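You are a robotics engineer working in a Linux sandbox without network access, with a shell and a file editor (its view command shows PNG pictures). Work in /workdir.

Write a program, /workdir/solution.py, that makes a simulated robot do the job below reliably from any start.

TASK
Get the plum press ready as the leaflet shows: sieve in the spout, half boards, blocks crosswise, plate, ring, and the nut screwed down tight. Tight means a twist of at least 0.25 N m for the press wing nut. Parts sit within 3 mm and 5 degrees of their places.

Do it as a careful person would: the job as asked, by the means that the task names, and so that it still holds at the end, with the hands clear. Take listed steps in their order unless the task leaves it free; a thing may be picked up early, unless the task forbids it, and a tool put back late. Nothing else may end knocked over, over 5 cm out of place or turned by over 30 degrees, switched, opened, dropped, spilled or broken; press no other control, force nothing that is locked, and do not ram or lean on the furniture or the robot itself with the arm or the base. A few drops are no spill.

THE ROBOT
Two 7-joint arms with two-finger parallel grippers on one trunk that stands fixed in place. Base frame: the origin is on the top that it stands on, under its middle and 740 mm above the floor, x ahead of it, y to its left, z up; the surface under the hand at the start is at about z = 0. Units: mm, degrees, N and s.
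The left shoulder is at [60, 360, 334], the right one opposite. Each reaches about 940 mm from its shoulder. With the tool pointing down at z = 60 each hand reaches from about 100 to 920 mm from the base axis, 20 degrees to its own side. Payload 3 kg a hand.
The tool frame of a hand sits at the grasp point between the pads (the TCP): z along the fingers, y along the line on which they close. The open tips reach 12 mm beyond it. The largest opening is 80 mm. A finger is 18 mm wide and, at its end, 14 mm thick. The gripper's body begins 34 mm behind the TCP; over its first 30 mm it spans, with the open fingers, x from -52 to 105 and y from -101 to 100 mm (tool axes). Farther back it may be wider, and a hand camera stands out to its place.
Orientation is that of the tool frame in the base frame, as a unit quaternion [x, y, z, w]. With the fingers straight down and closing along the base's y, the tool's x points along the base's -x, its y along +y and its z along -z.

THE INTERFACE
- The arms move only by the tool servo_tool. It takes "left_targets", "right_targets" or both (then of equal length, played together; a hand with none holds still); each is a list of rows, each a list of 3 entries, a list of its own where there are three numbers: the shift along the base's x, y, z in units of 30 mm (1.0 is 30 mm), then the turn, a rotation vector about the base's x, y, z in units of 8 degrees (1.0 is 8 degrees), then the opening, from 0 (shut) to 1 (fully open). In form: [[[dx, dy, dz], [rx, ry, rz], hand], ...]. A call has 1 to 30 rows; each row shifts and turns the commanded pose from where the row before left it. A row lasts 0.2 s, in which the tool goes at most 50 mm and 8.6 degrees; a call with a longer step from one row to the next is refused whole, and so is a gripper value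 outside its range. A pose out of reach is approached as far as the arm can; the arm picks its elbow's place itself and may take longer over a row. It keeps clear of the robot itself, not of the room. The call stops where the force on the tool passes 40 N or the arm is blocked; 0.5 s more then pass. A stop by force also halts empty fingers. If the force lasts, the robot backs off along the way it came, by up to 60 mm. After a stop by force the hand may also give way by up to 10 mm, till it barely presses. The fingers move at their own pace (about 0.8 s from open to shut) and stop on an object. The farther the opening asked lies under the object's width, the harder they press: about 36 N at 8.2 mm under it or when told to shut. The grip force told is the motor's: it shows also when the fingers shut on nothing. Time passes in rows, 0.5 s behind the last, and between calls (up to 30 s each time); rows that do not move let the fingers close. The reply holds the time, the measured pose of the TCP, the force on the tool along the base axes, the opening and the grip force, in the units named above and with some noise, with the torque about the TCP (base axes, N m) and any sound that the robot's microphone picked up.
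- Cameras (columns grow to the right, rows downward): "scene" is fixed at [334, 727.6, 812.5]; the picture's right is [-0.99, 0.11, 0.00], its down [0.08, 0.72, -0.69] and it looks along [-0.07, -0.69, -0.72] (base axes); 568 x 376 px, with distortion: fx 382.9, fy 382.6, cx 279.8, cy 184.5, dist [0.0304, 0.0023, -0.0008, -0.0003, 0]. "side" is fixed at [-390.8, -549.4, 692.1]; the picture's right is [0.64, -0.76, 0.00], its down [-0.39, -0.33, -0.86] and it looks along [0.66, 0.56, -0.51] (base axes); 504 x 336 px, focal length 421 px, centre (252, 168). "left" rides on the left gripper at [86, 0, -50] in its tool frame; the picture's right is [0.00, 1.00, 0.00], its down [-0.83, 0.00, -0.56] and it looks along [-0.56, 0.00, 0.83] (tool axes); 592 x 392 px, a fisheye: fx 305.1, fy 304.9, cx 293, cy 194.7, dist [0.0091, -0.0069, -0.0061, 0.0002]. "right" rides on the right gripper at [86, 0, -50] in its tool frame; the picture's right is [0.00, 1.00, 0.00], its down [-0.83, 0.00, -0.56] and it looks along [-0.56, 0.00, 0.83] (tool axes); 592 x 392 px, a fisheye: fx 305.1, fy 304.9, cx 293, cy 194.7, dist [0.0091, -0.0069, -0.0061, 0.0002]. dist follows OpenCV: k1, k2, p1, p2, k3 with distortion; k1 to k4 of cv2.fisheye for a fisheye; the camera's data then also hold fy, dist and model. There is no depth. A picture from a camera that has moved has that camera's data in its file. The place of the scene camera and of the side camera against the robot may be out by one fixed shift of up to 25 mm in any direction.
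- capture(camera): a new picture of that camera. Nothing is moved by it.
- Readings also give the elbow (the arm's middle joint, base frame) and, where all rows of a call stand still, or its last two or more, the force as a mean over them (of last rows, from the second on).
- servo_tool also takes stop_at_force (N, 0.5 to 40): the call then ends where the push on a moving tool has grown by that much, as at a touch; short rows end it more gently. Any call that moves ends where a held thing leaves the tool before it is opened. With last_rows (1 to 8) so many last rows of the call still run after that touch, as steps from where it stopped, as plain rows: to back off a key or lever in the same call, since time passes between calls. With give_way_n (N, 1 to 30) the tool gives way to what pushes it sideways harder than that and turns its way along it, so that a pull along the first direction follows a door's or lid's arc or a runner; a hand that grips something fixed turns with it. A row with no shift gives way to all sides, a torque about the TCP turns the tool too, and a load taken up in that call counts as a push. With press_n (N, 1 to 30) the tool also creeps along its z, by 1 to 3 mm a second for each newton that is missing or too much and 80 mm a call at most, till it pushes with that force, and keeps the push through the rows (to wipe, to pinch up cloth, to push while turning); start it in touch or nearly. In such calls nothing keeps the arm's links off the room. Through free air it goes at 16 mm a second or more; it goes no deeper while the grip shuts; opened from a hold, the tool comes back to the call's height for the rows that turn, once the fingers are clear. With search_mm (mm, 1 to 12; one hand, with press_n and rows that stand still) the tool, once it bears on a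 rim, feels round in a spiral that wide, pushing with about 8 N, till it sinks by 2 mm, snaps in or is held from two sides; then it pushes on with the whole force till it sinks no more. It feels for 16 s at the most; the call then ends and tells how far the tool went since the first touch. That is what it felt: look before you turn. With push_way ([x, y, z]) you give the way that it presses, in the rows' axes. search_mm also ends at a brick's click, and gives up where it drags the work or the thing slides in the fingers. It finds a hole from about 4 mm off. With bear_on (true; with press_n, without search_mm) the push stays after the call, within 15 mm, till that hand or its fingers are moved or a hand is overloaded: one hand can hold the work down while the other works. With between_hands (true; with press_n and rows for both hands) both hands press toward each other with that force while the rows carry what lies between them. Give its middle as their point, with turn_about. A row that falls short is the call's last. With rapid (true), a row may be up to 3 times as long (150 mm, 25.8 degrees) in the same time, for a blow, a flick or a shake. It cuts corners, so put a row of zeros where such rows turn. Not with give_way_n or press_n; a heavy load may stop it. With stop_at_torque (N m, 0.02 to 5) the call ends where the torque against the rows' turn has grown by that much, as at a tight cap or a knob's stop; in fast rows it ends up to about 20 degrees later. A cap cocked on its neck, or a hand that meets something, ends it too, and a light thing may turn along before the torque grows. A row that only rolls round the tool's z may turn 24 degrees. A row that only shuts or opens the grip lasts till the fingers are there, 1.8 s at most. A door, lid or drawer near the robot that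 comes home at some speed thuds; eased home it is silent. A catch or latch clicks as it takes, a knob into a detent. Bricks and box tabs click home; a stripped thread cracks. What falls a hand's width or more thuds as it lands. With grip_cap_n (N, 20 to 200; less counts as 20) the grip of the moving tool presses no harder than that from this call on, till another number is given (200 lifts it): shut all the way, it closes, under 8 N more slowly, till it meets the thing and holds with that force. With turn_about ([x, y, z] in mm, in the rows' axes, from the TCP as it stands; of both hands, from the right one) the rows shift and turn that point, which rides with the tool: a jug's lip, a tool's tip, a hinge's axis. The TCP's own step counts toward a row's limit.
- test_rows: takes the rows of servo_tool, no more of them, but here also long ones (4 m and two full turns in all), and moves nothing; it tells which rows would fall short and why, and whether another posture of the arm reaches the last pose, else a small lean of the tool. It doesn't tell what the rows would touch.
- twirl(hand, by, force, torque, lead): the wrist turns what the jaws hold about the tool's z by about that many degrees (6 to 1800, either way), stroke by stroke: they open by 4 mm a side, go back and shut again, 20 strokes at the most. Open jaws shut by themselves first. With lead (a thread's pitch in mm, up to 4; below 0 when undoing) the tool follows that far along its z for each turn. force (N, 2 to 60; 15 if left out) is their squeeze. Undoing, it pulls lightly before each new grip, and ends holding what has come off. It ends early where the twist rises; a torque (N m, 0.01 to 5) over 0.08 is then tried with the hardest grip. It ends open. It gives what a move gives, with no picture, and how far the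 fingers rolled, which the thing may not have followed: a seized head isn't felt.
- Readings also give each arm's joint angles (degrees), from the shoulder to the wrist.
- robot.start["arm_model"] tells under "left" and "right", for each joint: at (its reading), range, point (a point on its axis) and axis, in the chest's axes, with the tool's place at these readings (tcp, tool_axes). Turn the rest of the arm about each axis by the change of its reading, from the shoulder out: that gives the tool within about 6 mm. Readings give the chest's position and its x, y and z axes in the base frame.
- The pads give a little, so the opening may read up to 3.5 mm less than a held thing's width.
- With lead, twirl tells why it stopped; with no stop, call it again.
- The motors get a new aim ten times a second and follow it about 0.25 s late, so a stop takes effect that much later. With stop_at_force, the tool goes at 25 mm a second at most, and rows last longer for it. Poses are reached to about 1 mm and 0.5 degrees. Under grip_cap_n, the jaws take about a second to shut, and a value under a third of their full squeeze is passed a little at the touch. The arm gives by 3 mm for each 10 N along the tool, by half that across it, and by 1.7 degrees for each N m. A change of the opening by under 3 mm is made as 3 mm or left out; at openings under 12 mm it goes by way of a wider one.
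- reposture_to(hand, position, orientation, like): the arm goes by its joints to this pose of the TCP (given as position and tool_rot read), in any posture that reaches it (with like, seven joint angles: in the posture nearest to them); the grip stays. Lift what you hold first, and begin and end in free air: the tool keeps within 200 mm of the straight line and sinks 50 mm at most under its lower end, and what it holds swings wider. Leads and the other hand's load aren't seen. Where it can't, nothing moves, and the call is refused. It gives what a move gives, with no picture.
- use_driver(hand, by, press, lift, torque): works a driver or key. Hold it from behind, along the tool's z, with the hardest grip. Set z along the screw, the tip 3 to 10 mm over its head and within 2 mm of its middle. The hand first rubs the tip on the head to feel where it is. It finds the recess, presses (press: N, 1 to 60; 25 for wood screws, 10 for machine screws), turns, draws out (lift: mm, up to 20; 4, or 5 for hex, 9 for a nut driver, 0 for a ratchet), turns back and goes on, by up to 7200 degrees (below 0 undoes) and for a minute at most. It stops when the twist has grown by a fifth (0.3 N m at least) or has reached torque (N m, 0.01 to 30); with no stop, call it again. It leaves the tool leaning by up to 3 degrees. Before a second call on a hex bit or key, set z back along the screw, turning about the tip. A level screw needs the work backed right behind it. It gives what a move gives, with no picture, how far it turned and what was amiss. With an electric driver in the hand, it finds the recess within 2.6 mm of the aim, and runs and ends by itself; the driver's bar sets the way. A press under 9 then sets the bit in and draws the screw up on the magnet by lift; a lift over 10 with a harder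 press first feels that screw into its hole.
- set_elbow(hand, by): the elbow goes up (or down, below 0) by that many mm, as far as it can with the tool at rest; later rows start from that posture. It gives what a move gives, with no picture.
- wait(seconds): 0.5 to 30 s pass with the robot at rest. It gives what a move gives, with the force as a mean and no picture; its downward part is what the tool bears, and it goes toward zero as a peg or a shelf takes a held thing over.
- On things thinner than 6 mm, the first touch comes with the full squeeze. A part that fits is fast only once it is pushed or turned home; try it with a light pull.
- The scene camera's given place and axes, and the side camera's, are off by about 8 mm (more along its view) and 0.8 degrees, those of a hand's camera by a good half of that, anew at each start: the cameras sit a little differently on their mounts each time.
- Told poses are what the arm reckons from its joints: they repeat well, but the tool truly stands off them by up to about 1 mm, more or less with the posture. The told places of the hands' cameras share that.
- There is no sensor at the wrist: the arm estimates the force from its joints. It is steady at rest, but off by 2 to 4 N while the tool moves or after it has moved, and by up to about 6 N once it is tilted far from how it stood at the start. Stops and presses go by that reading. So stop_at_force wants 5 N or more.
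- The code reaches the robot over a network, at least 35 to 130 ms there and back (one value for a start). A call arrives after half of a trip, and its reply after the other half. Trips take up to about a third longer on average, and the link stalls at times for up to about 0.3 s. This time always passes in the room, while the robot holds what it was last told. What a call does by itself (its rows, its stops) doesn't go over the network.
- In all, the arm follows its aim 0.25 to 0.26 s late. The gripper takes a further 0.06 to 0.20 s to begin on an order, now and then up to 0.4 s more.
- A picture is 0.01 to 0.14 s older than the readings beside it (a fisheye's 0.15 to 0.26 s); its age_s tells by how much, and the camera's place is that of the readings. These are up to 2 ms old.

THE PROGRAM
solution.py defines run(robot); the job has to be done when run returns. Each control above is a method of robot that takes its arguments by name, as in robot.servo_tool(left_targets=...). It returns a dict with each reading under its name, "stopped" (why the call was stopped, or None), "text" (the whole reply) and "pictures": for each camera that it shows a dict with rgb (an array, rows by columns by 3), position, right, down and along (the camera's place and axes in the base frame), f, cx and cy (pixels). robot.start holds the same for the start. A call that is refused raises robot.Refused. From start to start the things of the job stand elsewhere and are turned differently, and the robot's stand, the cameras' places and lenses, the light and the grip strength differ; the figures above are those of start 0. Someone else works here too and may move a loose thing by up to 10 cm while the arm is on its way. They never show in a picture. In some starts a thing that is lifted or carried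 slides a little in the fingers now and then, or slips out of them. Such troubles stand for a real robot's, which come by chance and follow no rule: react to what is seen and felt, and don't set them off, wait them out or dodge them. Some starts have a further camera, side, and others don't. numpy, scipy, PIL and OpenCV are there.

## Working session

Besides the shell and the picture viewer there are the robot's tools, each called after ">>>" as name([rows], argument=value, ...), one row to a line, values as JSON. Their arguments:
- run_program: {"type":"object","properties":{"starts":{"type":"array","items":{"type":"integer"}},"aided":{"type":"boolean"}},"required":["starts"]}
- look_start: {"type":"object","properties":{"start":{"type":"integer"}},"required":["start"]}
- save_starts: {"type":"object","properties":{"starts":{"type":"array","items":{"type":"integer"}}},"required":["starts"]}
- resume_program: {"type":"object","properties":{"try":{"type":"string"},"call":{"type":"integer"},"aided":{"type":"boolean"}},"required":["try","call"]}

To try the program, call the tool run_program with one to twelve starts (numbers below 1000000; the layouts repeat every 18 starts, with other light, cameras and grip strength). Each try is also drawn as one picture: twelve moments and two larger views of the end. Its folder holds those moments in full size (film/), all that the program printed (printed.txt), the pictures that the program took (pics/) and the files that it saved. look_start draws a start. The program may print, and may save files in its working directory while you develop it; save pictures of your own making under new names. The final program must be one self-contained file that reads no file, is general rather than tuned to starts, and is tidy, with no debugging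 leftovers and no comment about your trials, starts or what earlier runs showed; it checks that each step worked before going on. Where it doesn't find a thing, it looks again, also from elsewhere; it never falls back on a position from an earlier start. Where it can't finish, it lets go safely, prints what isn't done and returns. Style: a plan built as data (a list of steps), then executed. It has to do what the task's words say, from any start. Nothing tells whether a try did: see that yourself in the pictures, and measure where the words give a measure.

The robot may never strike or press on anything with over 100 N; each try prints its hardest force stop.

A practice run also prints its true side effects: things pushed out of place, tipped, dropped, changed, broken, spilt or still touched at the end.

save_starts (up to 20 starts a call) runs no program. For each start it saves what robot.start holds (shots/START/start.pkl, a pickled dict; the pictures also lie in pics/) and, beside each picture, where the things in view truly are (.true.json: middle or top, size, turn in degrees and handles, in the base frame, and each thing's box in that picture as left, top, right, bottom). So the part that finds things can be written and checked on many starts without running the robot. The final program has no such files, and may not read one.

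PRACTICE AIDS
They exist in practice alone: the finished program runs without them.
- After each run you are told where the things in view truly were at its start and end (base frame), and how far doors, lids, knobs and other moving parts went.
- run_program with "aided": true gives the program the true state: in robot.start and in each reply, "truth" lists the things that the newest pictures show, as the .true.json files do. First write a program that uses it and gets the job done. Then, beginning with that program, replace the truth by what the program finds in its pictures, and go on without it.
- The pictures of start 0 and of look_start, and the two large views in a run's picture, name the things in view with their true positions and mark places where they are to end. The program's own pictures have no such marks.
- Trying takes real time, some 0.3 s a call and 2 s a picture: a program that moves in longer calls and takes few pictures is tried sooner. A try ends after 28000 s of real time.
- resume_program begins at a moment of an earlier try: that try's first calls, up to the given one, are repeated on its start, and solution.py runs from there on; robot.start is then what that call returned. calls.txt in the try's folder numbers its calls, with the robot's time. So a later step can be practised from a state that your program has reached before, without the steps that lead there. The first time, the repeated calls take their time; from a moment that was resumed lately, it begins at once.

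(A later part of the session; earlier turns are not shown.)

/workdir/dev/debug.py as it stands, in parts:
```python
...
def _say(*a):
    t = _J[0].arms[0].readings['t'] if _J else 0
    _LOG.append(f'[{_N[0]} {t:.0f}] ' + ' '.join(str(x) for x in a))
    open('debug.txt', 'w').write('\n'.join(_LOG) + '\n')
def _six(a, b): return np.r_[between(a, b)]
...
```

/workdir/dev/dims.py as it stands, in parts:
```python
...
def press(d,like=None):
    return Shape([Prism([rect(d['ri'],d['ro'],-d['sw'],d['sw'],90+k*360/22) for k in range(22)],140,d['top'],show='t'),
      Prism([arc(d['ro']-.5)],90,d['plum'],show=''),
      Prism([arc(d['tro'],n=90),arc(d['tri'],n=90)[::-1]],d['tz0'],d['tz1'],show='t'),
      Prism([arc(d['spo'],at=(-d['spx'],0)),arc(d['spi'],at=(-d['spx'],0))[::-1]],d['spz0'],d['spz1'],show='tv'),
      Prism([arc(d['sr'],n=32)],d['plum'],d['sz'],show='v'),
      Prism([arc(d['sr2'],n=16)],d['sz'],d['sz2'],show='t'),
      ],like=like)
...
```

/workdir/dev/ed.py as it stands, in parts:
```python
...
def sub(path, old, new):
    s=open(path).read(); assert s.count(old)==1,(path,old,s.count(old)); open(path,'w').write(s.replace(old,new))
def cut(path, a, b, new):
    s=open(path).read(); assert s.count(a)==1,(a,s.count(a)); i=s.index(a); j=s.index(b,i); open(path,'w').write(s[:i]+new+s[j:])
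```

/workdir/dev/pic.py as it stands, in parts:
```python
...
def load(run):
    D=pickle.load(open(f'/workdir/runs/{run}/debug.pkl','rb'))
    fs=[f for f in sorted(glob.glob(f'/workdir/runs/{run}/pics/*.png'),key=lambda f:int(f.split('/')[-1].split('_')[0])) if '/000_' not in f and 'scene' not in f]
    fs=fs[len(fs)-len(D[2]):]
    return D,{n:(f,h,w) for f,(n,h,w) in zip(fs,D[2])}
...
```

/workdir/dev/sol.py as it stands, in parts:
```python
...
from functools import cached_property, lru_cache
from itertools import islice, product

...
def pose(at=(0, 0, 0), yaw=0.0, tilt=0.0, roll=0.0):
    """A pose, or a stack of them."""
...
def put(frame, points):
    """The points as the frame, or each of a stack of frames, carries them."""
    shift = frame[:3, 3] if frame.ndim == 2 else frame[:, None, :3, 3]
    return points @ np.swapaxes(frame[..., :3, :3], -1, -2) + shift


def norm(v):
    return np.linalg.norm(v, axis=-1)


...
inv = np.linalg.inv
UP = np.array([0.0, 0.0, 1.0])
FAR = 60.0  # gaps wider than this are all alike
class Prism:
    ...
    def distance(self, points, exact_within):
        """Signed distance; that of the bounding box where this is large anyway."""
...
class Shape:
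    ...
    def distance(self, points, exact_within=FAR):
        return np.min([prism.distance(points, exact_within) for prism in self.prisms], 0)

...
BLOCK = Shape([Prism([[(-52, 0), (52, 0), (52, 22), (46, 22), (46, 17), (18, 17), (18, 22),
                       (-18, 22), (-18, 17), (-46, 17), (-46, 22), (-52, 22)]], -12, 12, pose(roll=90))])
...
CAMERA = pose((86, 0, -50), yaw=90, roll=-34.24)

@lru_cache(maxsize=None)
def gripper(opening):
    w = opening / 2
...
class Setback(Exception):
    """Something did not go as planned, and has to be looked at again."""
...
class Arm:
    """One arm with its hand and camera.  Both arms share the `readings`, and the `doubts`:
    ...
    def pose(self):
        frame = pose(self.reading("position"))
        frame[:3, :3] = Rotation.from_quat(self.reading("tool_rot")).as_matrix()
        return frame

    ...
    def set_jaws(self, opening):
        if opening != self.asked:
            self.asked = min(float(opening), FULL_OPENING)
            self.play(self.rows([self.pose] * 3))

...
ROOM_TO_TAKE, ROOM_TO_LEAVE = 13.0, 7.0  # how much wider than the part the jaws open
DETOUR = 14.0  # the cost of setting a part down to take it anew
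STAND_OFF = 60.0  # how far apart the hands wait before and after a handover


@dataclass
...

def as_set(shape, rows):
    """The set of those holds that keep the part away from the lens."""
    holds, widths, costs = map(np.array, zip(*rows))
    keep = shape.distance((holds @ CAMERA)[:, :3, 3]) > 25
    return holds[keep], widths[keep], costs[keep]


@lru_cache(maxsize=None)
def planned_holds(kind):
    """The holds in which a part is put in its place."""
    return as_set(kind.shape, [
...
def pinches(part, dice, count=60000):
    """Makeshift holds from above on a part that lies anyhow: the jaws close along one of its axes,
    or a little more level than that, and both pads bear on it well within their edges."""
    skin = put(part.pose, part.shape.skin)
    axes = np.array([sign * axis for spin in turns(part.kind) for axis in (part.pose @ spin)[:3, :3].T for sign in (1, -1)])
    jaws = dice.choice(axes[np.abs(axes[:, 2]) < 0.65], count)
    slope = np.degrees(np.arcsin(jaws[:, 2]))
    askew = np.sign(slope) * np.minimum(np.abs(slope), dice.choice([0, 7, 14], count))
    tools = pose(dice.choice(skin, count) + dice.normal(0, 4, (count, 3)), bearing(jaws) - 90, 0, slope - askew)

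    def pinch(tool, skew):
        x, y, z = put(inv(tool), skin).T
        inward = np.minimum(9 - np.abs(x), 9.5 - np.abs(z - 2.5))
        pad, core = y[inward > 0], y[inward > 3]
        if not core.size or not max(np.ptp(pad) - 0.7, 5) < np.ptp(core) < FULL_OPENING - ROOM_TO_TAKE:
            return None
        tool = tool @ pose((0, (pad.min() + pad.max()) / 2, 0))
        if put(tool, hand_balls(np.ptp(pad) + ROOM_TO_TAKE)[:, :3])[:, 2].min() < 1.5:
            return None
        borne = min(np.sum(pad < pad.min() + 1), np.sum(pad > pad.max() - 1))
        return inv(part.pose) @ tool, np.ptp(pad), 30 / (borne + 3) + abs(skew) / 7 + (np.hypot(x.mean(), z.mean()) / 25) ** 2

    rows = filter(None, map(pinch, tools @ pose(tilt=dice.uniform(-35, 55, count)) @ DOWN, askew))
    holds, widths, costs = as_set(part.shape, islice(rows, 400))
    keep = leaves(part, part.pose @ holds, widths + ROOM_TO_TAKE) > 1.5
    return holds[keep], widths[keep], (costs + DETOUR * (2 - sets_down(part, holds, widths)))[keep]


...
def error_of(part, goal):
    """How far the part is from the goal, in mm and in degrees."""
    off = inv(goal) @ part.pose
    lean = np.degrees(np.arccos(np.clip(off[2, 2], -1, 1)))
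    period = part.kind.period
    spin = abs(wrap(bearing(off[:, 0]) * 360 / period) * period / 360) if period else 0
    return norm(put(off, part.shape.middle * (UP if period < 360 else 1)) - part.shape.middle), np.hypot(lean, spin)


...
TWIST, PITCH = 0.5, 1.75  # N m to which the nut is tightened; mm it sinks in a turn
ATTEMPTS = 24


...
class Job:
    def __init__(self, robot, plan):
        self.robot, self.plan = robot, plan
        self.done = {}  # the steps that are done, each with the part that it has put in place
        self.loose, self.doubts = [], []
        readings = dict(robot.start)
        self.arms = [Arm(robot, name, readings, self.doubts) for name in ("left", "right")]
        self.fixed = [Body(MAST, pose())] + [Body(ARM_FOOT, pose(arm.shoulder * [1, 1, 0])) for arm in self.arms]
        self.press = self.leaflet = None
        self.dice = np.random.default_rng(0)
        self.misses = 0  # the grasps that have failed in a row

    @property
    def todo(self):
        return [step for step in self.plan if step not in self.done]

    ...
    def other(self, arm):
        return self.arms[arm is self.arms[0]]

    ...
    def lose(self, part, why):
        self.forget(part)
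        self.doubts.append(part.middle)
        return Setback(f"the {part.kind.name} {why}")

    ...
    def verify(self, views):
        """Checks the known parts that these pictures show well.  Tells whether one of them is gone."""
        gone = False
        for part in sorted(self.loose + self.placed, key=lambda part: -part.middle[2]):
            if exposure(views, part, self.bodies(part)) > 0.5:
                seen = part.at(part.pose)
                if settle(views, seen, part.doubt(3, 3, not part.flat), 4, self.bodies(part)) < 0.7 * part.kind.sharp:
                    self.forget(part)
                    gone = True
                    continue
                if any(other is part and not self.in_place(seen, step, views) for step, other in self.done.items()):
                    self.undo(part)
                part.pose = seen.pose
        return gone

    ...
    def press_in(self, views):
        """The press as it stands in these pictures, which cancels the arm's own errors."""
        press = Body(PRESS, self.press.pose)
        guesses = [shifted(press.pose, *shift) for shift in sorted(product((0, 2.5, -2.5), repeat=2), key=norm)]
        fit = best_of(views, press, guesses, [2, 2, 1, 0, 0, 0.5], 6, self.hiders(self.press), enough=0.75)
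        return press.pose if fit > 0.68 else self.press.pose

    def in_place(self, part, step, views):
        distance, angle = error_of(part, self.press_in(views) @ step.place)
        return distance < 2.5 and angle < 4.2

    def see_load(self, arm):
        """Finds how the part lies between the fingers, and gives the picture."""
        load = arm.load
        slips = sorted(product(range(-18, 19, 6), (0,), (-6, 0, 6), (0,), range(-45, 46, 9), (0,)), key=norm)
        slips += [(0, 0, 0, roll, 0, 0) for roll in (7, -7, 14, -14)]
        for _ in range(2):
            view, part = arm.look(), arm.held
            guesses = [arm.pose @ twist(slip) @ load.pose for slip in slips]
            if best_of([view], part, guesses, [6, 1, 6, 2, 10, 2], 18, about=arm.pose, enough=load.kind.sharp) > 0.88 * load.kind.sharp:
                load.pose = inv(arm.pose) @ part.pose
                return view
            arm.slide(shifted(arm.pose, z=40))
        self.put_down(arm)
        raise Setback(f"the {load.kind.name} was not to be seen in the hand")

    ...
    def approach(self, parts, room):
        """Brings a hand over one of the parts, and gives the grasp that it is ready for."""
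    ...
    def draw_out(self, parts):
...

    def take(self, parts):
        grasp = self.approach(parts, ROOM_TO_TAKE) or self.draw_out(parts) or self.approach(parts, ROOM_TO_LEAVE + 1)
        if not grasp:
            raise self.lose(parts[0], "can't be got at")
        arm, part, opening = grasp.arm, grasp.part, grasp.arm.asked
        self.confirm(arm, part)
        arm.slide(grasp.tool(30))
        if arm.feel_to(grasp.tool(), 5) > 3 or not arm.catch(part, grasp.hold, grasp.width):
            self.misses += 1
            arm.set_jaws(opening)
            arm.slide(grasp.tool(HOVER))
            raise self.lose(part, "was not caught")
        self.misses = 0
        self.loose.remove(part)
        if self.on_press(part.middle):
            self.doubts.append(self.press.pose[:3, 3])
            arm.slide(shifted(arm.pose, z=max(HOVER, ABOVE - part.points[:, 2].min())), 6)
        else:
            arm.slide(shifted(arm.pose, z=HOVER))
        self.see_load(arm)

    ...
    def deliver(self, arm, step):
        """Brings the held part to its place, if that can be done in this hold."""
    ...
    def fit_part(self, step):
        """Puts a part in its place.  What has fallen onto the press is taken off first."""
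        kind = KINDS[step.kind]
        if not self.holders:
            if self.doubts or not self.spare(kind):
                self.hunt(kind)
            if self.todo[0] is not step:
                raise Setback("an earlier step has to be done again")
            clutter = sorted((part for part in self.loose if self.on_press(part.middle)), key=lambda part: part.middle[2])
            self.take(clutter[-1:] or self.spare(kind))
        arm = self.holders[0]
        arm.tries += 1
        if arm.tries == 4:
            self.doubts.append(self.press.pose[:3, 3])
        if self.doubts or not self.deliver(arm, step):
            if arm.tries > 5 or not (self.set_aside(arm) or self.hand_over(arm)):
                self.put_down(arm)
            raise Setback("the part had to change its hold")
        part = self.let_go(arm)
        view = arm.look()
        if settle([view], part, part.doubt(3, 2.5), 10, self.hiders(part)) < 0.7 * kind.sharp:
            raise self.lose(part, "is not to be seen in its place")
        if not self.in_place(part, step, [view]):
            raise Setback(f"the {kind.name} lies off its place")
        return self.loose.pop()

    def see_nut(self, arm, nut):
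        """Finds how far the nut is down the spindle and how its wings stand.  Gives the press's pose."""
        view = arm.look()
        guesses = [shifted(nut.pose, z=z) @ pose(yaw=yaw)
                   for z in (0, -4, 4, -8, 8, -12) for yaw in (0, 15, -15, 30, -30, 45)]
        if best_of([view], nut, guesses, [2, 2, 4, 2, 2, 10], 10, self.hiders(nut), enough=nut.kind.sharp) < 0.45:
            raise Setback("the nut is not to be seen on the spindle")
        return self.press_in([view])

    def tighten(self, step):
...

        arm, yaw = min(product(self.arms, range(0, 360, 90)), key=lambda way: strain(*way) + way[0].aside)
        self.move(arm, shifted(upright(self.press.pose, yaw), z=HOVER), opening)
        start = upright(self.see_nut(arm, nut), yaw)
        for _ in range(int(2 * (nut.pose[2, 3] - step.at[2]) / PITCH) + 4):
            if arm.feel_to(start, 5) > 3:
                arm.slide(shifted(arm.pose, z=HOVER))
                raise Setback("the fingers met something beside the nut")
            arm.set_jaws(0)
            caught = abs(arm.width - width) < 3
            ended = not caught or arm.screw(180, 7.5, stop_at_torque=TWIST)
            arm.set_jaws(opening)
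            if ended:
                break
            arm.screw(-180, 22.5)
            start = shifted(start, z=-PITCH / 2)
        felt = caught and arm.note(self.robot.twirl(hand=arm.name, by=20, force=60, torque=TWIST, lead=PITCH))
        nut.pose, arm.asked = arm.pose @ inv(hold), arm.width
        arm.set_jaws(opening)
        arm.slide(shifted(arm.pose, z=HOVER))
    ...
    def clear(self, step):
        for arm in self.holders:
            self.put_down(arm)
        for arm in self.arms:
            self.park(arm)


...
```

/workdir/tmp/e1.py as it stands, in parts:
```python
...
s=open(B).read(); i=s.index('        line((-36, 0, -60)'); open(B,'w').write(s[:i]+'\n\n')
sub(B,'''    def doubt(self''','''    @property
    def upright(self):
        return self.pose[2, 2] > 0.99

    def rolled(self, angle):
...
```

```bash
cd /workdir && cat dev/debug.py && cat dev/stats.py && cat dev/ed.py && ls runs | tail -30
```

```text
# ======== development logging
import time as _time, pickle as _pickle, traceback as _tb
np.set_printoptions(precision=1, suppress=True, linewidth=200)
_LOG = []; _J = []; _N = [0]; _ST = []
def _say(*a):
    t = _J[0].arms[0].readings['t'] if _J else 0
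    _LOG.append(f'[{_N[0]} {t:.0f}] ' + ' '.join(str(x) for x in a))
    open('debug.txt', 'w').write('\n'.join(_LOG) + '\n')
def _six(a, b): return np.r_[between(a, b)]
def _wrap(cls, name, show):
    f = getattr(cls, name)
    def g(*a, **k):
        r = f(*a, **k); show(r, *a, **k); return r
    setattr(cls, name, g)
_settle = settle
def settle(views, body, slack, sweep, hiders=(), about=None, calibrate=False):
    p0 = body.pose; f = _settle(views, body, slack, sweep, hiders, about, calibrate)
    nm = body.kind.name if hasattr(body, 'kind') else 'press' if body.shape is PRESS else 'leaflet'
    if slack[0] != 8:
        _say('   fit', nm, 'in hand' if about is not None else '', f'{f:.2f}', 'moved', _six(p0, body.pose), 'at', body.pose[:3, 3], np.r_[between(np.eye(4), views[0].mount)] if calibrate else '', 'pic', getattr(views[0], 'n', 0))
        _ST.append((getattr(views[0], 'n', 0), nm, p0, body.pose, f, views[0].mount.copy()))
    return f
_best_of = best_of
def best_of(views, body, guesses, *a, **k):
    global settle
    p0 = body.pose; keep = settle; cnt = [0]
    def counted(*x, **y): cnt[0] += 1; return _settle(*x, **y)
    settle = counted
    try: f = _best_of(views, body, guesses, *a, **k)
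    finally: settle = keep
    nm = body.kind.name if hasattr(body, 'kind') else 'press'
    _say('   fit', nm, 'in hand' if k.get('about') is not None and nm != 'press' else '', f'{f:.2f}', 'moved', _six(p0, body.pose), 'at', body.pose[:3, 3], 'pic', getattr(views[0], 'n', 0), f'best of {cnt[0]}' * (cnt[0] > 1))
    _ST.append((getattr(views[0], 'n', 0), nm, p0, body.pose, f, views[0].mount.copy()))
    return f
def _lk(r, arm): r.n = _N[0]; _PIC.append((_N[0], arm.name, arm.width))
_PIC = []
_wrap(Arm, 'look', _lk)
_wrap(Arm, 'travel', lambda r, arm, goal, *a: _say('  travel', arm.name, arm.polar(goal).round(), 'err', _six(goal, arm.pose), 'q', arm.reading('joint angles').round()))
_wrap(Arm, 'slide', lambda r, arm, goal, *a, **k: (k or r) and _say('  slide', arm.name, 'err', _six(goal, arm.pose), 'F', arm.reading('wrist_force'), 'w', arm.width, r))
_sj = Arm.set_jaws
def _sj2(arm, o):
    c = o != arm.asked; _sj(arm, o)
    if c: _say('  jaws', round(o, 1), '->', arm.width, 'F', arm.reading('wrist_force'))
Arm.set_jaws = _sj2
_wrap(Arm, 'reaches', lambda r, arm, *a: r or _say('  NOT REACHED', _LAST[0]['text'].split('(')[-1][:80]))
_wrap(Job, '__init__', lambda r, job, *a: _J.append(job))
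_eo = error_of
def error_of(part, goal):
    r = _eo(part, goal); _say('  ERROR', part.kind.name, np.round(r, 1), _six(goal, part.pose)[:3]); return r
_LAST = [None]; _TR = []
_wrap(Job, 'reach', lambda r, job, arm, tool, o=None, **k: r and _say('  REACH', arm.name, arm.polar(tool).round(), 'opening', o))
def _desc(p): return f'{p.kind.name} {p.middle.round()} tilt {np.degrees(np.arccos(np.clip(p.pose[2, 2], -1, 1))):.0f}'
def _pre(cls, name, show):
    f = getattr(cls, name)
    def g(*a, **k): show(*a, **k); return f(*a, **k)
    setattr(cls, name, g)
_pre(Job, 'inspect', lambda job, spot: _say('  INSPECT', spot.round(), [k.name for k in job.missing()]))
_wrap(Job, 'forget', lambda r, job, p: _say('  FORGET', _desc(p)))
_pre(Job, 'undo', lambda job, p: p in job.placed and _say('  UNDO', _desc(p)))
_pre(Job, 'put_down', lambda job, arm: _say('  PUT_DOWN'))
_wrap(Job, 'set_aside', lambda r, job, arm: _say('  SET_ASIDE', r))
_wrap(Job, 'hand_over', lambda r, job, arm: _say('  HAND_OVER', r))
_wrap(Job, 'meetings', lambda r, job, g, t: _say('  MEETINGS', len(r), [(g.polar(x[0]).round(), t.polar(x[0] @ g.load.pose @ x[1]).round()) for x in r[:1]]))
_wrap(Job, 'approach', lambda r, job, parts, room: _say('  GRASP', room, r and (_desc(r.part), round(r.width, 1), round(r.cost, 1))))
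_fs = find_stray
def find_stray(*a):
    global settle
    keep = settle; settle = _settle
    try: r = _fs(*a)
    finally: settle = keep
    _say('  STRAY', a[2].name, r[0] and _desc(r[0]), round(r[1]), [(e['centre'], e['tilt']) for n, t in _TR[-5:-4] for e in t if r[0] and norm(e['centre'] - r[0].middle) < 20])
    if r[0]: _ST.append((a[0][0].n, a[2].name, r[0].pose, r[0].pose, 2, a[0][0].mount.copy()))
    return r
class _Quit(Exception): pass
class _Robot:
    def __init__(s, r): s.r = r
    def __getattr__(s, n):
        f = getattr(s.r, n)
        if n in ('start', 'Refused'): return f
        def g(**k):
            _N[0] += 1; r = _LAST[0] = f(**k)
            if n == 'capture' and r.get('truth'): _TR.append((_N[0], r['truth']))
            if r.get('sound') or 'sound' in r.get('text', '') or 'hear' in r.get('text', ''): _say('  SOUND', [l for l in r['text'].split('\n') if 'sound' in l or 'hear' in l])
            if n == 'twirl': _say('  twirl', k, {x: r[x] for x in r if x in ('stopped', 'fingers rolled', 'strokes') or x.startswith(k['hand']) and x.split('_')[1] in ('position', 'torque', 'width', 'wrist')}, r['text'][:300].split('\n')[0])
            if r.get('stopped'): _say('  STOPPED', n, r['stopped'])
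            return r
        return g
def _state(job):
    return dict(press=job.press.pose, leaflet=job.leaflet and job.leaflet.pose, mounts=[a.mount for a in job.arms], aside=[a.aside for a in job.arms], doubts=list(job.doubts), asked=[a.asked for a in job.arms],
                loose=[(p.kind.name, p.pose) for p in job.loose], done=[(s.title, p and (p.kind.name, p.pose)) for s, p in job.done.items()], loads=[a.load and (a.load.kind.name, a.load.pose, a.load_width) for a in job.arms])
_STATES = []
def _mark(name):
    f = getattr(Job, name)
    def g(job, step):
        if job.press: _STATES.append((_N[0], step.title, _state(job)))
        _say('STEP', step.title)
        try: return f(job, step)
        except Exception as e: _say('SETBACK', repr(e)); raise
    setattr(Job, name, g)
for _n in {s.action for s in PLAN}: _mark(_n)
class _Resumed:
    def __init__(s, r): s.r = r; s.start = dict(r.start, arm_model=ARM_MODEL)
    def __getattr__(s, n): return getattr(s.r, n)
_run = run
RESUME = EXPERIMENT = None
def run(robot):
    global PLAN
    if RESUME:
        n, title, s = _pickle.loads(RESUME); _N[0] = n
        full = PLAN
        if EXPERIMENT: Job.experiment = EXPERIMENT; PLAN = [Step('experiment', 'experiment')] + PLAN[:getattr(EXPERIMENT, 'then', 0)]; _mark('experiment')
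        def init(r, job, *a):
            part = lambda e: e and Part(KINDS[e[0]].shape, e[1], KINDS[e[0]])
            job.press = Body(PRESS, s['press']); job.leaflet = Body(LEAFLET, s['leaflet']); job.fixed.append(Body(WALLS, pose(s['press'][:3, 3])))
            for i, (a, m, o, l) in enumerate(zip(job.arms, s['mounts'], s['asked'], s.get('loads', (None, None)))): a.mount[:] = m; a.asked = o; a.load = part(l); a.load_width = l[2] if l else 0; a.aside = s['aside'][i] if 'aside' in s else a.name != s['active']
            job.doubts += s.get('doubts', []) + [part(x).middle for x in s.get('lost', []) if x]
            job.loose = [part(e) for e in s['loose']]
            job.done = {x: part(e) for x, e in zip(full, [None] + s['placed'])} if 'placed' in s else {[x for x in full if x.title == t][0]: part(e) for t, e in s['done']}
        _wrap(Job, '__init__', init)
        robot = _Resumed(robot)
    try: _run(_Robot(robot))
    except _Quit: print('quit')
    finally: _say('END cpu', round(_time.process_time())); _pickle.dump((_ST, _STATES, _PIC, _TR), open('debug.pkl', 'wb'))
# usage: stats.py RUNPREFIX : per step, stops of the last descent and final errors
import sys,glob,re,collections
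import numpy as np
S=collections.defaultdict(list); F=collections.defaultdict(list); Q=[]
for f in sorted(glob.glob(f'/workdir/runs/{sys.argv[1]}*/debug.txt')):
    step=None; last=[]; k=f.split('/')[-2].split('start')[1]
    for l in open(f):
        m=re.match(r'\[\d+ \d+\] +(.*)',l); 
        if not m: continue
        t=m.group(1)
        if t.startswith('STEP'): step=t[5:]; last=[]
        elif t.startswith('fit') and 'in hand' in t: last=[]; F[t.split()[1]+' hand'].append(float(t.split()[4]))
        elif t.startswith('fit'): F[t.split()[1]].append(float(t.split()[2]))
        elif t.startswith('slide'): last.append(round(float(re.findall(r'-?\d+\.\d*',t)[2])))
        elif t.startswith('ERROR'): S[step].append(f"{k}:{','.join(map(str,last))}({re.findall(r'[0-9]+\.[0-9]*',t)[0]})")
for s in S: print(s,' '.join(S[s]))
for s in F: print(s,len(F[s]),np.quantile(F[s],[0,.05,.1,.25,.5,.9]).round(2))
A,B,C,D,H,E,G='src/a_geometry.py','src/b_shapes.py','src/c_vision.py','src/d_motion.py','src/e_holds.py','src/f_task.py','dev/debug.py'
def sub(path, old, new):
    s=open(path).read(); assert s.count(old)==1,(path,old,s.count(old)); open(path,'w').write(s.replace(old,new))
def cut(path, a, b, new):
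    s=open(path).read(); assert s.count(a)==1,(a,s.count(a)); i=s.index(a); j=s.index(b,i); open(path,'w').write(s[:i]+new+s[j:])
020_start7
021_start18
021_start19
021_start21
021_start22
021_start25
021_start29
021_start30
021_start33
021_start34
021_start35
022_start10
022_start13
022_start2
022_start3
022_start5
022_start6
022_start8
022_start9
023_start0
024_start100
024_start101
024_start102
024_start103
024_start104
024_start105
024_start106
024_start107
024_start108
024_start109
```

```bash
cd /workdir && cat dev/exp_drops2.py; cat dev/resume.py; cat dev/build.py; cat dev/dry.py; cat dev/dryall.sh; cat dev/tipped.py
```

```text
# ---- data set of drops: normal flow up to step K, then every part is dropped at a random moment
_rng = np.random.default_rng()
_DROPS = []
class _Dropped(Exception): pass
_play = Arm.play
_MODE = {'k': None, 'armed': None}
def _play2(arm, rows, **o):
    if arm.load and _MODE['armed'] and len(rows) > 5 and not o:
        lo, hi = _MODE['armed']; _MODE['armed'] = None
        cutat = max(1, int(len(rows) * _rng.uniform(lo, hi)))
        rows = rows[:cutat] + [[r[0], r[1], (arm.width + 25) / 80 if arm.width < 55 else 1] for r in (rows[cutat:] + [[[0, 0, 0], [0, 0, 0], 0]] * 3)[:3]]
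        load, arm.load = arm.load, None; arm.asked = rows[-1][2] * 80
        _play(arm, rows[-30:] if False else rows)
        raise _Dropped(arm, Part(load.shape, arm.pose @ load.pose, load.kind))
    return _play(arm, rows, **o)
Arm.play = _play2
_deliver = Job.deliver
_NAME = {'sieve': 'sieve', 'board': 'board', 'block': 'block', 'plate': 'plate', 'ring': 'ring', 'nut': 'nut'}
def _truth(job):
    seen = {}
    for n, t in _TR[-6:]:
        for e in t: seen[(e['name'], tuple(np.round(np.array(e['centre']) / 4)))] = e
    return list(seen.values())
def _drop_one(job, step, span):
    kind = KINDS[step.kind]
    arm = next((a for a in job.arms if a.load), None) or job.take(kind, job.press.pose @ pose(step.at, step.yaw))
    _MODE['armed'] = span
    try:
        _deliver(job, arm, step); _MODE['armed'] = None
        job.set_aside(arm, job.press.pose @ pose(step.at, step.yaw)); return
    except _Dropped as d: lost = d.args[1]
    _MODE['armed'] = None
    _say('DROPPED', kind.name, lost.middle)
    arm.slide(shifted(arm.pose, z=30))
    on_press = norm((lost.middle - job.press.pose[:3, 3])[:2]) < 110
    spot = job.press.pose[:3, 3] if on_press else lost.middle
    for again in range(2):
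        st = _state(job); vs = job.view_cross(spot)
        job.robot.capture(camera='scene')
        new = [e for e in _truth(job) if kind.name in e['name'] and all(norm(b.middle - e['centre']) > 8 for b in job.loose + job.placed + _GONE)]
        _say('  CROSS', spot, [(e['centre'], e['tilt']) for e in new])
        _DROPS.append(dict(kind=kind.name, lost=lost.pose, spot=spot, pics=[v.n for v in vs], state=st, new=new, truth=_truth(job), gone=[g.middle for g in _GONE]))
        _pickle.dump(_DROPS, open('drops.pkl', 'wb'))
        if not new or norm((new[0]['centre'] - spot)[:2]) < 110: break
        spot = np.array(new[0]['centre'])
    if len(new) == 1 and new[0]['tilt'] < 2 and new[0]['centre'][2] < 20:
        n = len(job.loose); job.search(np.array(new[0]['centre']))
        if len(job.loose) > n: return True
    for e in new:
        g = Body(Shape([Tube(0.5 * max(e['size']) if kind.name != 'block' else 30, 0, -15, 15, show='')] + [Tube(3, 0, -1, 1)]), pose(e['centre'])); _GONE.append(g); job.fixed.append(g)
_GONE = []
def run(robot):
    robot = _Robot(robot); job = Job(robot); job.find_press(PLAN[0]); job.done[PLAN[0]] = None
    try:
        for step in PLAN[1:4]:
            for attempt in range(3):
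                try:
                    if not _drop_one(job, step, (0.8, 1.0) if _rng.random() < 0.25 else (0.1, 0.75)): break
                except (Setback, robot.Refused, _Quit) as e:
                    _say('SETBACK', repr(e)); _MODE['armed'] = None
                    for a in job.arms: a.lost = None
            if job.arms[0].readings['t'] > 450: break
    finally: _say('END cpu', round(_time.process_time())); _pickle.dump((_ST, _STATES, _PIC, _TR), open('debug.pkl', 'wb'))
# usage: resume.py run call [experiment.py] : builds solution.py that resumes from the last step mark at or before that call; prints the call to resume from
import sys,pickle,subprocess
run,call=sys.argv[1],int(sys.argv[2])
D=pickle.load(open(f'/workdir/runs/{run}/debug.pkl','rb'))
e=[x for x in D[1] if x[0]<=call][-1]
m=pickle.load(open('/workdir/shots/0/start.pkl','rb'))['arm_model']
open('/workdir/tmp/resume.py','w').write(f'\nARM_MODEL = {m!r}\nRESUME = {pickle.dumps(e)!r}\n')
subprocess.run(['python','/workdir/dev/build.py','/workdir/solution.py','/workdir/dev/debug.py','/workdir/tmp/resume.py']+sys.argv[3:])
print(e[0],e[1])
import glob,sys
out=sys.argv[1] if len(sys.argv)>1 else '/workdir/dev/sol.py'
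open(out,'w').write(''.join(open(f).read() for f in sorted(glob.glob('/workdir/src/*.py'))+sys.argv[2:]))
import sys,time,pickle; sys.path.insert(0,'/workdir/dev')
import sol; from sol import *
np.set_printoptions(precision=1,suppress=True,linewidth=200)
class Fake:
    class Refused(Exception): pass
    def __init__(s,k):
        s.start=pickle.load(open(f'/workdir/shots/{k}/start.pkl','rb')); s.now=dict(s.start,stopped=None); s.t=0; s.ww=1
    def wait(s,seconds): s.t+=seconds; return s.now
    def test_rows(s,**k): return {'text':'ok'}
    def servo_tool(s,**k):
        for h in ('left','right'):
            for d,r,o in k.get(h+'_targets',[]):
                assert norm(np.array(d))*30<=50 and norm(np.array(r))*8<=8.6,(d,r)
                s.now[h+'_position']=np.array(s.now[h+'_position'])+np.array(d)*30
                s.now[h+'_tool_rot']=(Rotation.from_rotvec(np.array(r)*8,degrees=True)*Rotation.from_quat(s.now[h+'_tool_rot'])).as_quat()
                s.now[h+'_width']=o*80 if o else max(s.ww-1,0); s.t+=.2
        s.t+=.5
        return s.now
sol.settle=lambda *a,**k:1.0
Arm.look=lambda s:None
ROOM=[13]
_ap=Job.approach
def _ap2(j,p,room): ROOM[0]=room; return _ap(j,p,room)
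Job.approach=_ap2
def world(k):
    W=pickle.load(open('/workdir/tmp/worlds.pkl','rb'))[k]
    r=Fake(k); J=Job(r,PLAN); J.done[PLAN[0]]=None; J.press=Body(PRESS,W[0]); J.leaflet=Body(LEAFLET,W[1]); J.loose=[Part(KINDS[n].shape,p,KINDS[n]) for n,p in W[2]]
    for a in J.arms: a.aside=False; J.park(a)
    return r,J
def play(r,J,steps,tries=6):
    out=[]; oa=Job.reach; ol=Job.let_go
    def ap(job,arm,tool,o=None,**k):
        if o is not None: r.ww=o-ROOM[0]
        ok=oa(job,arm,tool,o,**k); t=arm.polar(tool)
        if ok and o is not None: out.append(f"{'DRAG' if o==80 else round(r.ww)}:{arm.name[0]} r{t[0]:.0f} h{t[3]:.0f} t{t[4]:.0f}")
        return ok
    def lg(job,arm,*a): t=arm.polar(arm.pose); out[-1]+=f">h{t[3]:.0f} t{t[4]:.0f}"; return ol(job,arm,*a)
    Job.reach=ap; Job.let_go=lg; ok=True
    for st in steps:
        if st.action=='tighten': continue
        for _ in range(tries):
            try: J.done[st]=getattr(J,st.action)(st); break
            except Setback as e:
                if 'had to be drawn' not in str(e): out.append('!!'+str(e).replace('part had to change its hold','REGRASP').replace('the ',''))
        else: ok=False; break
    Job.reach=oa; Job.let_go=ol
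    return ok,out
def main(k):
    r,J=world(k); t0=time.time(); ok,out=play(r,J,PLAN[1:])
    short=' '.join(x.split(':')[0]+x.split(':')[1][0] if ':' in x else x for x in out)
    print(k,'OK' if ok else 'FAIL',round(r.t),round(time.time()-t0),' | '.join(out) if len(sys.argv)==2 else short,flush=True)
if __name__=="__main__":
    for k in sys.argv[1:]: main(int(k))
cd /workdir; python dev/build.py; export OMP_NUM_THREADS=1 OPENBLAS_NUM_THREADS=1; (python dev/dry.py 0 1 2 3 4 5 6 7 8 > tmp/d1.txt 2>&1 & python dev/dry.py 9 10 11 12 13 14 15 16 17 > tmp/d2.txt 2>&1; wait); cat tmp/d1.txt tmp/d2.txt
# offline: parts tipped over at random spots -> can the planner get them in place?
import sys; sys.path.insert(0,'/workdir/dev'); argv=sys.argv[1:]; sys.argv=sys.argv[:1]
from dry import *
import dry
CASES={'bs':('block',0,90),'bf':('block',0,180),'of':('board',-27.4,180),'ss':('sieve',0,70),'sf':('sieve',0,180),'nf':('nut',0,180),'rs':('ring',0,90),'pf':('plate',0,180)}
def trial(case,seed):
    rng=np.random.default_rng(seed); r,J=world(seed%18); name,tilt,roll=CASES[case]; kind=KINDS[name]
    steps=[s for s in PLAN if s.kind==name and s.action=='fit_part']; step=steps[rng.integers(len(steps))]
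    for s in PLAN[1:PLAN.index(step)]:
        p=J.spare(KINDS[s.kind])[0]; J.loose.remove(p); p.pose=J.press.pose@s.place; J.done[s]=p
    part=J.spare(kind)[0]
    for p in J.spare(kind)[1:]: J.loose.remove(p); J.fixed.append(p)
    J.missing=lambda:[]
    while 1:
        f=pose(J.press.pose[:3,3]+[rng.uniform(-150,200),rng.uniform(-330,330),0],rng.uniform(0,360),tilt,roll)
        part.pose=shifted(f,z=-put(f,part.shape.skin)[:,2].min())
        if min(b.distance(part.points).min() for b in J.bodies(part))>2 and norm((part.middle-J.press.pose[:3,3])[:2])>115: break
    out=[f'{case} {seed} at {(part.middle-J.press.pose[:3,3])[:2].round()}']; t0=time.time()
    oc=Arm.catch
    def catch(arm,p,hold,w): r.ww=w; out.append(f'{arm.name[0]}{w:.0f}{arm.polar(arm.pose)[[0,2,3,4,5]].round().astype(int).tolist()}'); return oc(arm,p,hold,w)
    Arm.catch=catch; ok=False
    for _ in range(5):
        try: J.fit_part(step); ok=True; break
        except Setback as e:
            out.append(str(e)[-16:])
            if 'got at' in str(e): break
            if part not in J.loose and not J.holders and not J.spare(kind): J.doubts.clear(); J.loose.append(part)
    Arm.catch=oc
    print('OK  ' if ok else 'FAIL',*out,f'{time.time()-t0:.0f}s',flush=True)
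for a in argv:
    c,lo,hi=a.split(':')
    for s in range(int(lo),int(hi)): trial(c,s)
def plan_view(J,out,extra=()):
    im=np.full((900,1400,3),255,np.uint8)
    for b in J.bodies()+list(extra):
        for x,y,z in b.points: cv2.circle(im,(int(700-y),int(750-x)),1,(0,0,255) if isinstance(b,Part) and not b.upright else (0,120,0) if isinstance(b,Part) else (90,90,90),-1)
    cv2.imwrite(out,im[100:,200:1200])
```

```bash
cd /workdir && python dev/stats.py 024 && grep -h "REACH" runs/024*/debug.txt runs/021*/debug.txt | head -5; python - <<'E'
import glob,re,collections
C=collections.Counter()
for f in sorted(glob.glob('/workdir/runs/024*/debug.txt')):
    step=None
    for l in open(f):
        if 'STEP' in l: step=l.split('STEP ')[1].strip()
        if 'REACH' in l and 'NOT' not in l and 'None' not in l:
            v=[float(x) for x in re.findall(r'-?\d+\.',l.split('REACH')[1].split(']')[0])]
            C[('block' if 'block' in step else 'board' if 'board' in step else step, round(v[4]))]+=1
print(sorted(C.items()))
E
ls runs/024_start109 | head -20
```

```text
sieve in the spout 100:1(0.3) 101:2(0.7) 102:1(0.2) 103:1(0.5) 104:1(0.7) 105:1(0.3) 106:1(0.3) 107:1(0.4) 108:3,1(0.5) 109:1(0.4)
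far half board 100:1(0.3) 101:2(0.4) 102:2(0.9) 103:0(0.3) 104:1(1.1) 105:2(0.6) 106:(0.5) 106:1(0.4) 107:1(1.3) 108:0(0.4) 109:1(0.6)
near half board 100:1(1.) 101:1(0.8) 102:1(1.) 103:3,2(0.4) 104:2(0.9) 105:1(1.1) 106:1(1.4) 107:1(0.8) 108:1(1.1) 109:(0.4) 109:1(1.1)
layer 1, block 1 100:1(0.3) 101:1(0.7) 102:2(0.3) 103:1(0.7) 104:1(0.3) 105:1(1.) 106:2(0.3) 107:1(0.4) 108:1(0.6) 109:1(0.5)
layer 1, block 2 100:1(0.6) 101:1(0.7) 102:1(0.6) 103:1(0.2) 104:1(0.7) 105:2(0.4) 106:2(0.4) 107:1(0.2) 108:1(0.4) 109:(0.7) 109:(0.4) 109:(0.8) 109:(1.3) 109:(0.7) 109:1(1.)
layer 2, block 1 100:1(0.9) 101:1(0.8) 102:1(0.1) 103:1(0.2) 104:1(0.7) 105:0(0.5) 106:1(0.8) 107:1(0.9) 108:1(0.8) 109:1(0.3)
layer 2, block 2 100:1(0.7) 101:2(0.9) 102:1(0.3) 103:0(0.9) 104:1(0.2) 105:1(0.3) 106:1(0.4) 107:1(0.5) 108:1(0.8) 109:1(1.5)
layer 3, block 1 100:1(0.2) 101:1(0.5) 102:1(0.9) 103:(0.6) 103:(0.5) 103:(1.2) 103:(1.1) 103:(0.9) 103:(0.9) 103:(1.2) 103:1(0.5) 104:1(0.4) 105:1(0.6) 106:1(0.3) 107:1(0.4) 108:1(0.3) 109:-1(1.8)
layer 3, block 2 100:1(0.7) 101:1(0.3) 102:2(0.7) 103:2(0.1) 104:1(1.4) 105:2(0.5) 106:1(0.9) 107:(0.4) 107:1(0.3) 108:2(1.2) 109:1(0.6)
plate 100:0(0.8) 101:0(0.6) 102:1(1.2) 103:1(0.7) 104:1(0.7) 105:0(0.3) 106:0(1.2) 107:0(1.) 108:0(1.2) 109:1(0.6)
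ring 100:1(0.8) 101:1(1.1) 102:0(0.8) 103:0(0.3) 104:1(0.6) 105:0(1.1) 106:1(1.) 107:0(0.5) 108:1(0.9) 109:0(0.3)
nut on the spindle 100:1(0.9) 101:1(1.6) 102:1(1.1) 103:2(0.9) 104:1(0.9) 105:3,3(0.7) 106:2(1.1) 107:1(2.) 108:1(0.6) 109:3,3(0.3)
press 502 [0.67 0.8  0.82 0.85 0.88 0.93]
leaflet 60 [0.04 0.07 0.08 0.21 0.4  0.68]
sieve 33 [0.   0.79 0.86 0.9  0.96 1.  ]
board 57 [0.05 0.76 0.83 0.9  0.93 0.97]
nut 53 [0.   0.56 0.6  0.69 0.74 0.82]
block 175 [0.69 0.86 0.88 0.91 0.94 0.99]
plate 28 [0.72 0.73 0.75 0.79 0.82 0.92]
ring 31 [0.74 0.75 0.76 0.79 0.82 0.94]
sieve hand 35 [0.79 0.81 0.83 0.86 0.92 0.98]
board hand 84 [0.6  0.74 0.77 0.81 0.87 0.95]
block hand 221 [0.61 0.8  0.81 0.86 0.9  0.98]
plate hand 27 [0.75 0.83 0.9  0.9  0.94 0.97]
ring hand 32 [0.6  0.65 0.67 0.71 0.72 0.78]
nut hand 28 [0.55 0.58 0.6  0.62 0.66 0.77]
[77 98]   REACH right [410.  22.  34. -52.  38.   0.] opening 57.0
[104 144]   REACH left [574. -67.  30.  -6.  30.   0.] opening 27.0
[131 189]   REACH right [247.  59.  30. 124. -30.   0.] opening 51.0
[158 234]   REACH left [246.  -3.  23.  18.  38.   0.] opening 37.0
[182 272]   REACH left [382. -10.  22.  19.  20.   0.] opening 37.0
[(('block', -34), 1), (('block', -30), 1), (('block', -27), 1), (('block', -24), 1), (('block', 10), 3), (('block', 20), 15), (('block', 22), 1), (('block', 24), 2), (('block', 29), 1), (('block', 30), 7), (('block', 37), 2), (('block', 38), 24), (('block', 39), 1), (('block', 40), 1), (('block', 45), 4), (('block', 52), 8), (('block', 54), 1), (('board', -30), 4), (('board', 19), 1), (('board', 20), 1), (('board', 30), 4), (('board', 38), 6), (('board', 45), 4), (('board', 52), 4), (('board', 53), 1), (('nut on the spindle', 0), 1), (('nut on the spindle', 10), 1), (('nut on the spindle', 30), 2), (('nut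 on the spindle', 38), 2), (('nut on the spindle', 45), 3), (('nut on the spindle', 52), 2), (('plate', 38), 3), (('plate', 45), 2), (('plate', 52), 6), (('ring', 20), 4), (('ring', 30), 5), (('ring', 40), 1), (('ring', 41), 1), (('sieve in the spout', 10), 2), (('sieve in the spout', 20), 1), (('sieve in the spout', 30), 3), (('sieve in the spout', 38), 5), (('sieve in the spout', 52), 1)]
calls.txt
debug.pkl
debug.txt
film
film.png
pics
printed.txt
solution.py
```

```bash
cd /workdir && python - <<'E'
exec(open('dev/ed.py').read())
cut(H,'def as_set(shape, rows):','@lru_cache(maxsize=None)\ndef planned_holds','''def as_set(shape, rows):
    """The set of those holds in which the camera sees the part well: not too near, nor from a block's end."""
    eyes = np.reshape([put(hold, CAMERA[:3, 3]) for hold, _, _ in rows], (-1, 3))
    end_on = (shape is BLOCK) & (norm((eyes - shape.middle)[:, 1:]) < 30)
    rows = list(compress(rows, (shape.distance(eyes) > 25) & ~end_on))
    holds, widths, costs = (np.array([row[column] for row in rows]) for column in range(3))
    return holds.reshape(-1, 4, 4), widths, costs


''')
sub(A,'import islice, product','import compress, islice, product')
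sub(H,'as_set(part.shape, islice(rows, 400))','as_set(part.shape, list(islice(rows, 400)))')
cut(H,'def error_of(part, goal):','    off = inv(goal)','''def error_of(part, goal):
    """How far the part is from the goal, as a share of what is allowed."""
''')
sub(H,"    return norm(put(off, part.shape.middle * (UP if period < 360 else 1)) - part.shape.middle), np.hypot(lean, spin)",
"""    distance = norm(put(off, part.shape.middle * (UP if period < 360 else 1)) - part.shape.middle)
    return max(distance / ALLOWED_MM, np.hypot(lean, spin) / ALLOWED_DEGREES)""")
sub(H,"STAND_OFF = 60.0  # how far apart the hands wait before and after a handover\n","STAND_OFF = 60.0  # how far apart the hands wait before and after a handover\nALLOWED_MM, ALLOWED_DEGREES = 3.0, 5.0  # how far a part may sit from its place\n")
cut(E,'    def in_place(self','    def see_load','''    def misplacement(self, part, step, views):
        return error_of(part, self.press_in(views) @ step.place)

''')
sub(E,"if any(other is part and not self.in_place(seen, step, views) for step, other in self.done.items()):","if any(other is part and self.misplacement(seen, step, views) > OFF for step, other in self.done.items()):")
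sub(E,'''        if not self.in_place(part, step, [view]):
            raise Setback(f"the {kind.name} lies off its place")
''','''        error = self.misplacement(part, step, [view])
        if error > OFF:
            raise Setback(f"the {kind.name} lies off its place")
        if error > DOUBTFUL:
            self.doubts.append(self.press.pose[:3, 3])
''')
sub(E,"ATTEMPTS = 24\n","DOUBTFUL, OFF = 0.5, 0.8  # shares of the allowed error at which a part is looked at again, and placed anew\nATTEMPTS = 24\n")
# neighbour removal
cut(E,'    def take(self, parts):','        arm, part, opening = grasp.arm','''    def neighbours(self, parts):
        """The loose parts that crowd one of these, nearest first."""
        gaps = {other: min(other.distance(part.points).min() for part in parts) for other in self.loose if other not in parts}
        return sorted((other for other in gaps if gaps[other] < FAR), key=gaps.get)

    def take(self, parts):
        """Takes one of the parts, or else a part that is in their way."""
        grasp = self.approach(parts, ROOM_TO_TAKE) or self.draw_out(parts) or self.approach(parts, ROOM_TO_LEAVE + 1)
        grasp = grasp or next(filter(None, (self.approach([other], ROOM_TO_TAKE) for other in self.neighbours(parts))), None)
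        if not grasp:
            raise self.lose(parts[0], "can't be got at")
''')
sub(E,"if self.doubts or not self.deliver(arm, step):","if self.doubts or arm.load.kind is not kind or not self.deliver(arm, step):")
sub(E,'''            raise Setback("the nut is not to be seen on the spindle")
''','''            why = "is not to be seen on the spindle"
            raise Setback(f"the nut {why}") if self.threaded else self.lose(nut, why)
''')
sub(E,'''            arm.set_jaws(0)
            caught = abs(arm.width - width) < 3
''','''            arm.set_jaws(0)
            caught = abs(arm.width - width) < 3
            self.threaded |= caught
''')
sub(E,"        self.misses = 0  # the grasps that have failed in a row\n","        self.misses = 0  # the grasps that have failed in a row\n        self.threaded = False  # whether the nut has been turned on the spindle\n")
sub(G,"np.round(r, 1), _six(goal, part.pose)[:3])","f'{3 * r:.1f}', _six(goal, part.pose))")
E
cat > dev/exp_stress.py <<'E'

# ---- stress test: carried parts are let go at random moments, as if they slipped
_rng = np.random.default_rng()
_play = Arm.play
_P = {'sieve': .3, 'board': .4, 'block': .4, 'plate': .3, 'ring': .25, 'nut': .25}
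_DROPPED = []
def _play2(arm, rows, **o):
    job = _J[0]
    if arm.load and len(rows) > 8 and not o and job.todo[0] not in _DROPPED and arm.pose[2, 3] < 150:
        _DROPPED.append(job.todo[0])
        if _rng.random() < _P[arm.load.kind.name]:
            at = max(1, int(len(rows) * _rng.uniform(0.15, 1)))
            load, arm.load = arm.load, None
            still = [[0, 0, 0], [0, 0, 0], 0]
            _play(arm, rows[:at] + [[r[0], r[1], min(1, (arm.width + 25) / 80)] for r in (rows[at:] + [still] * 2)[:2]] + [still[:2] + [min(1, (arm.width + 25) / 80)]] * 2)
            _say('DROPPED', load.kind.name, (arm.pose @ load.pose)[:3, 3] - job.press.pose[:3, 3])
            arm.load = load
            return _play(arm, [still] * 6)
    return _play(arm, rows, **o)
Arm.play = _play2
PLAN = [s for s in PLAN if s.action != 'tighten']
E
bash dev/dryall.sh
```

```text
0 OK 378 41 44r 14l 38r 24l 24l 24l 24l 24r 24l !!REGRASP 24l 36r 34r 58r
1 OK 371 77 44r 38r 38r !!REGRASP 14r 24l 24l 24l 24l 24l DRAGl 24r 36r 34r 58l
2 OK 370 104 44r 38r 38r 24l 24l 24l 24l 24r !!REGRASP 24r DRAGl 24l 36r 34r 58r
3 OK 354 26 44r 38r 14l !!REGRASP 38l 24l 24l 24l 24l 24l 24r 36r 34r 58r
4 OK 365 43 44r 38r 14r !!REGRASP 38r 24l 24l 24l 24l 24l 24l !!REGRASP 24l 36r 34r 58r
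5 OK 356 29 44r 14l 14l !!REGRASP 38l 24l 24l 24l 24l 24l 24r 36r 34r 58r
6 OK 350 104 44r 14l 14r 24l 24l 24l 24l DRAGl 24l DRAGl 24l 36r 34r 58r
7 OK 385 123 44r 38r 14r 24l 24l 24l 24r !!REGRASP 24r DRAGr 24l DRAGl 24l 36r 34r 58r
8 OK 327 19 44r 38r 38r 24l 24l 24l 24l 24l 24r 36r 34r 58r
9 OK 344 37 44r 14r 14r !!REGRASP 14r 24l 24l 24l 24l 24l 24r 36r 34r 58r
10 OK 340 23 44r 14l 38r 24l 24l 24l 24l 24l 24r 36r 34r 58r
11 OK 329 59 44r 38r DRAGr 14r 24l 24l 24l 24l 24l 24l 36r 34r 58r
12 OK 336 23 44r 38r 38r 24l 24l 24l 24l 24r 24r 36r 34r 58r
13 OK 351 74 44r 14r 14r 24l 24l 24l 24l 24l DRAGr 24l 36r 34r 58r
Traceback (most recent call last):
  File "/workdir/dev/dry.py", line 53, in <module>
    for k in sys.argv[1:]: main(int(k))
                           ~~~~^^^^^^^^
  File "/workdir/dev/dry.py", line 49, in main
    r,J=world(k); t0=time.time(); ok,out=play(r,J,PLAN[1:])
                                         ~~~~^^^^^^^^^^^^^^
  File "/workdir/dev/dry.py", line 42, in play
    try: J.done[st]=getattr(J,st.action)(st); break
                    ~~~~~~~~~~~~~~~~~~~~^^^^
  File "/workdir/dev/sol.py", line 1689, in fit_part
    self.hunt(kind)
    ~~~~~~~~~^^^^^^
  File "/workdir/dev/sol.py", line 1417, in hunt
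    self.inspect(last)
    ~~~~~~~~~~~~^^^^^^
  File "/workdir/dev/sol.py", line 1400, in inspect
    cloud = edge_cloud(views)
  File "/workdir/dev/sol.py", line 644, in edge_cloud
    focal, size, eye = 300, 480, views[0].eye
                                 ^^^^^^^^^^^^
AttributeError: 'NoneType' object has no attribute 'eye'
```

```bash
cd /workdir && python - <<'E'
s=open('dev/dry.py').read()
s=s.replace("Arm.look=lambda s:None\n","Arm.look=lambda s:None\n_fg=Job.forget\ndef _hunt(j,kind): j.doubts.clear(); j.loose+=[p for p in _GONE]; _GONE.clear()\n_GONE=[]\ndef _fg2(j,p): _fg(j,p); _GONE.append(p)\nJob.forget=_fg2; Job.hunt=_hunt\n")
open('dev/dry.py','w').write(s)
E
export OMP_NUM_THREADS=1 OPENBLAS_NUM_THREADS=1; (python dev/dry.py 14 > tmp/d1.txt 2>&1 & python dev/dry.py 15 16 17 > tmp/d2.txt 2>&1; wait); cat tmp/d1.txt tmp/d2.txt
```

```text
14 OK 394 129 44:r r518 h36 t10>h80 t10 | 38:r r426 h-41 t52>h-57 t52 | 38:r r383 h-91 t52>h116 t52 | 24:l r346 h-34 t38>h38 t38 | 24:l r191 h-18 t45>h30 t45 | 24:l r436 h-7 t20>h-53 t20 | 24:l r457 h45 t30>h-47 t30 | 24:r r731 h-93 t-15>h104 t-15 | !!REGRASP | 24:r r438 h-69 t30>h-56 t30 | !!block can't be got at | DRAG:r r653 h72 t17 | 24:l r234 h46 t20>h29 t20 | 36:r r230 h-34 t45>h-0 t45 | 34:r r296 h5 t30>h-0 t30 | 58:l r512 h-36 t45>h36 t45
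15 OK 373 57 44r 38r 14l !!REGRASP 14r 24l 24l 24l 24l 24r DRAGl 24l 36r 34r 58r
16 OK 392 74 44r 14l 38l !!REGRASP 38l 24l 24l 24l 24l 24l !!REGRASP 24l 24l 36r 34r 58r
17 OK 338 58 44r 38r 14r 24l 24l 24l 24l 24l DRAGr 24l 36r 34r 58r
```

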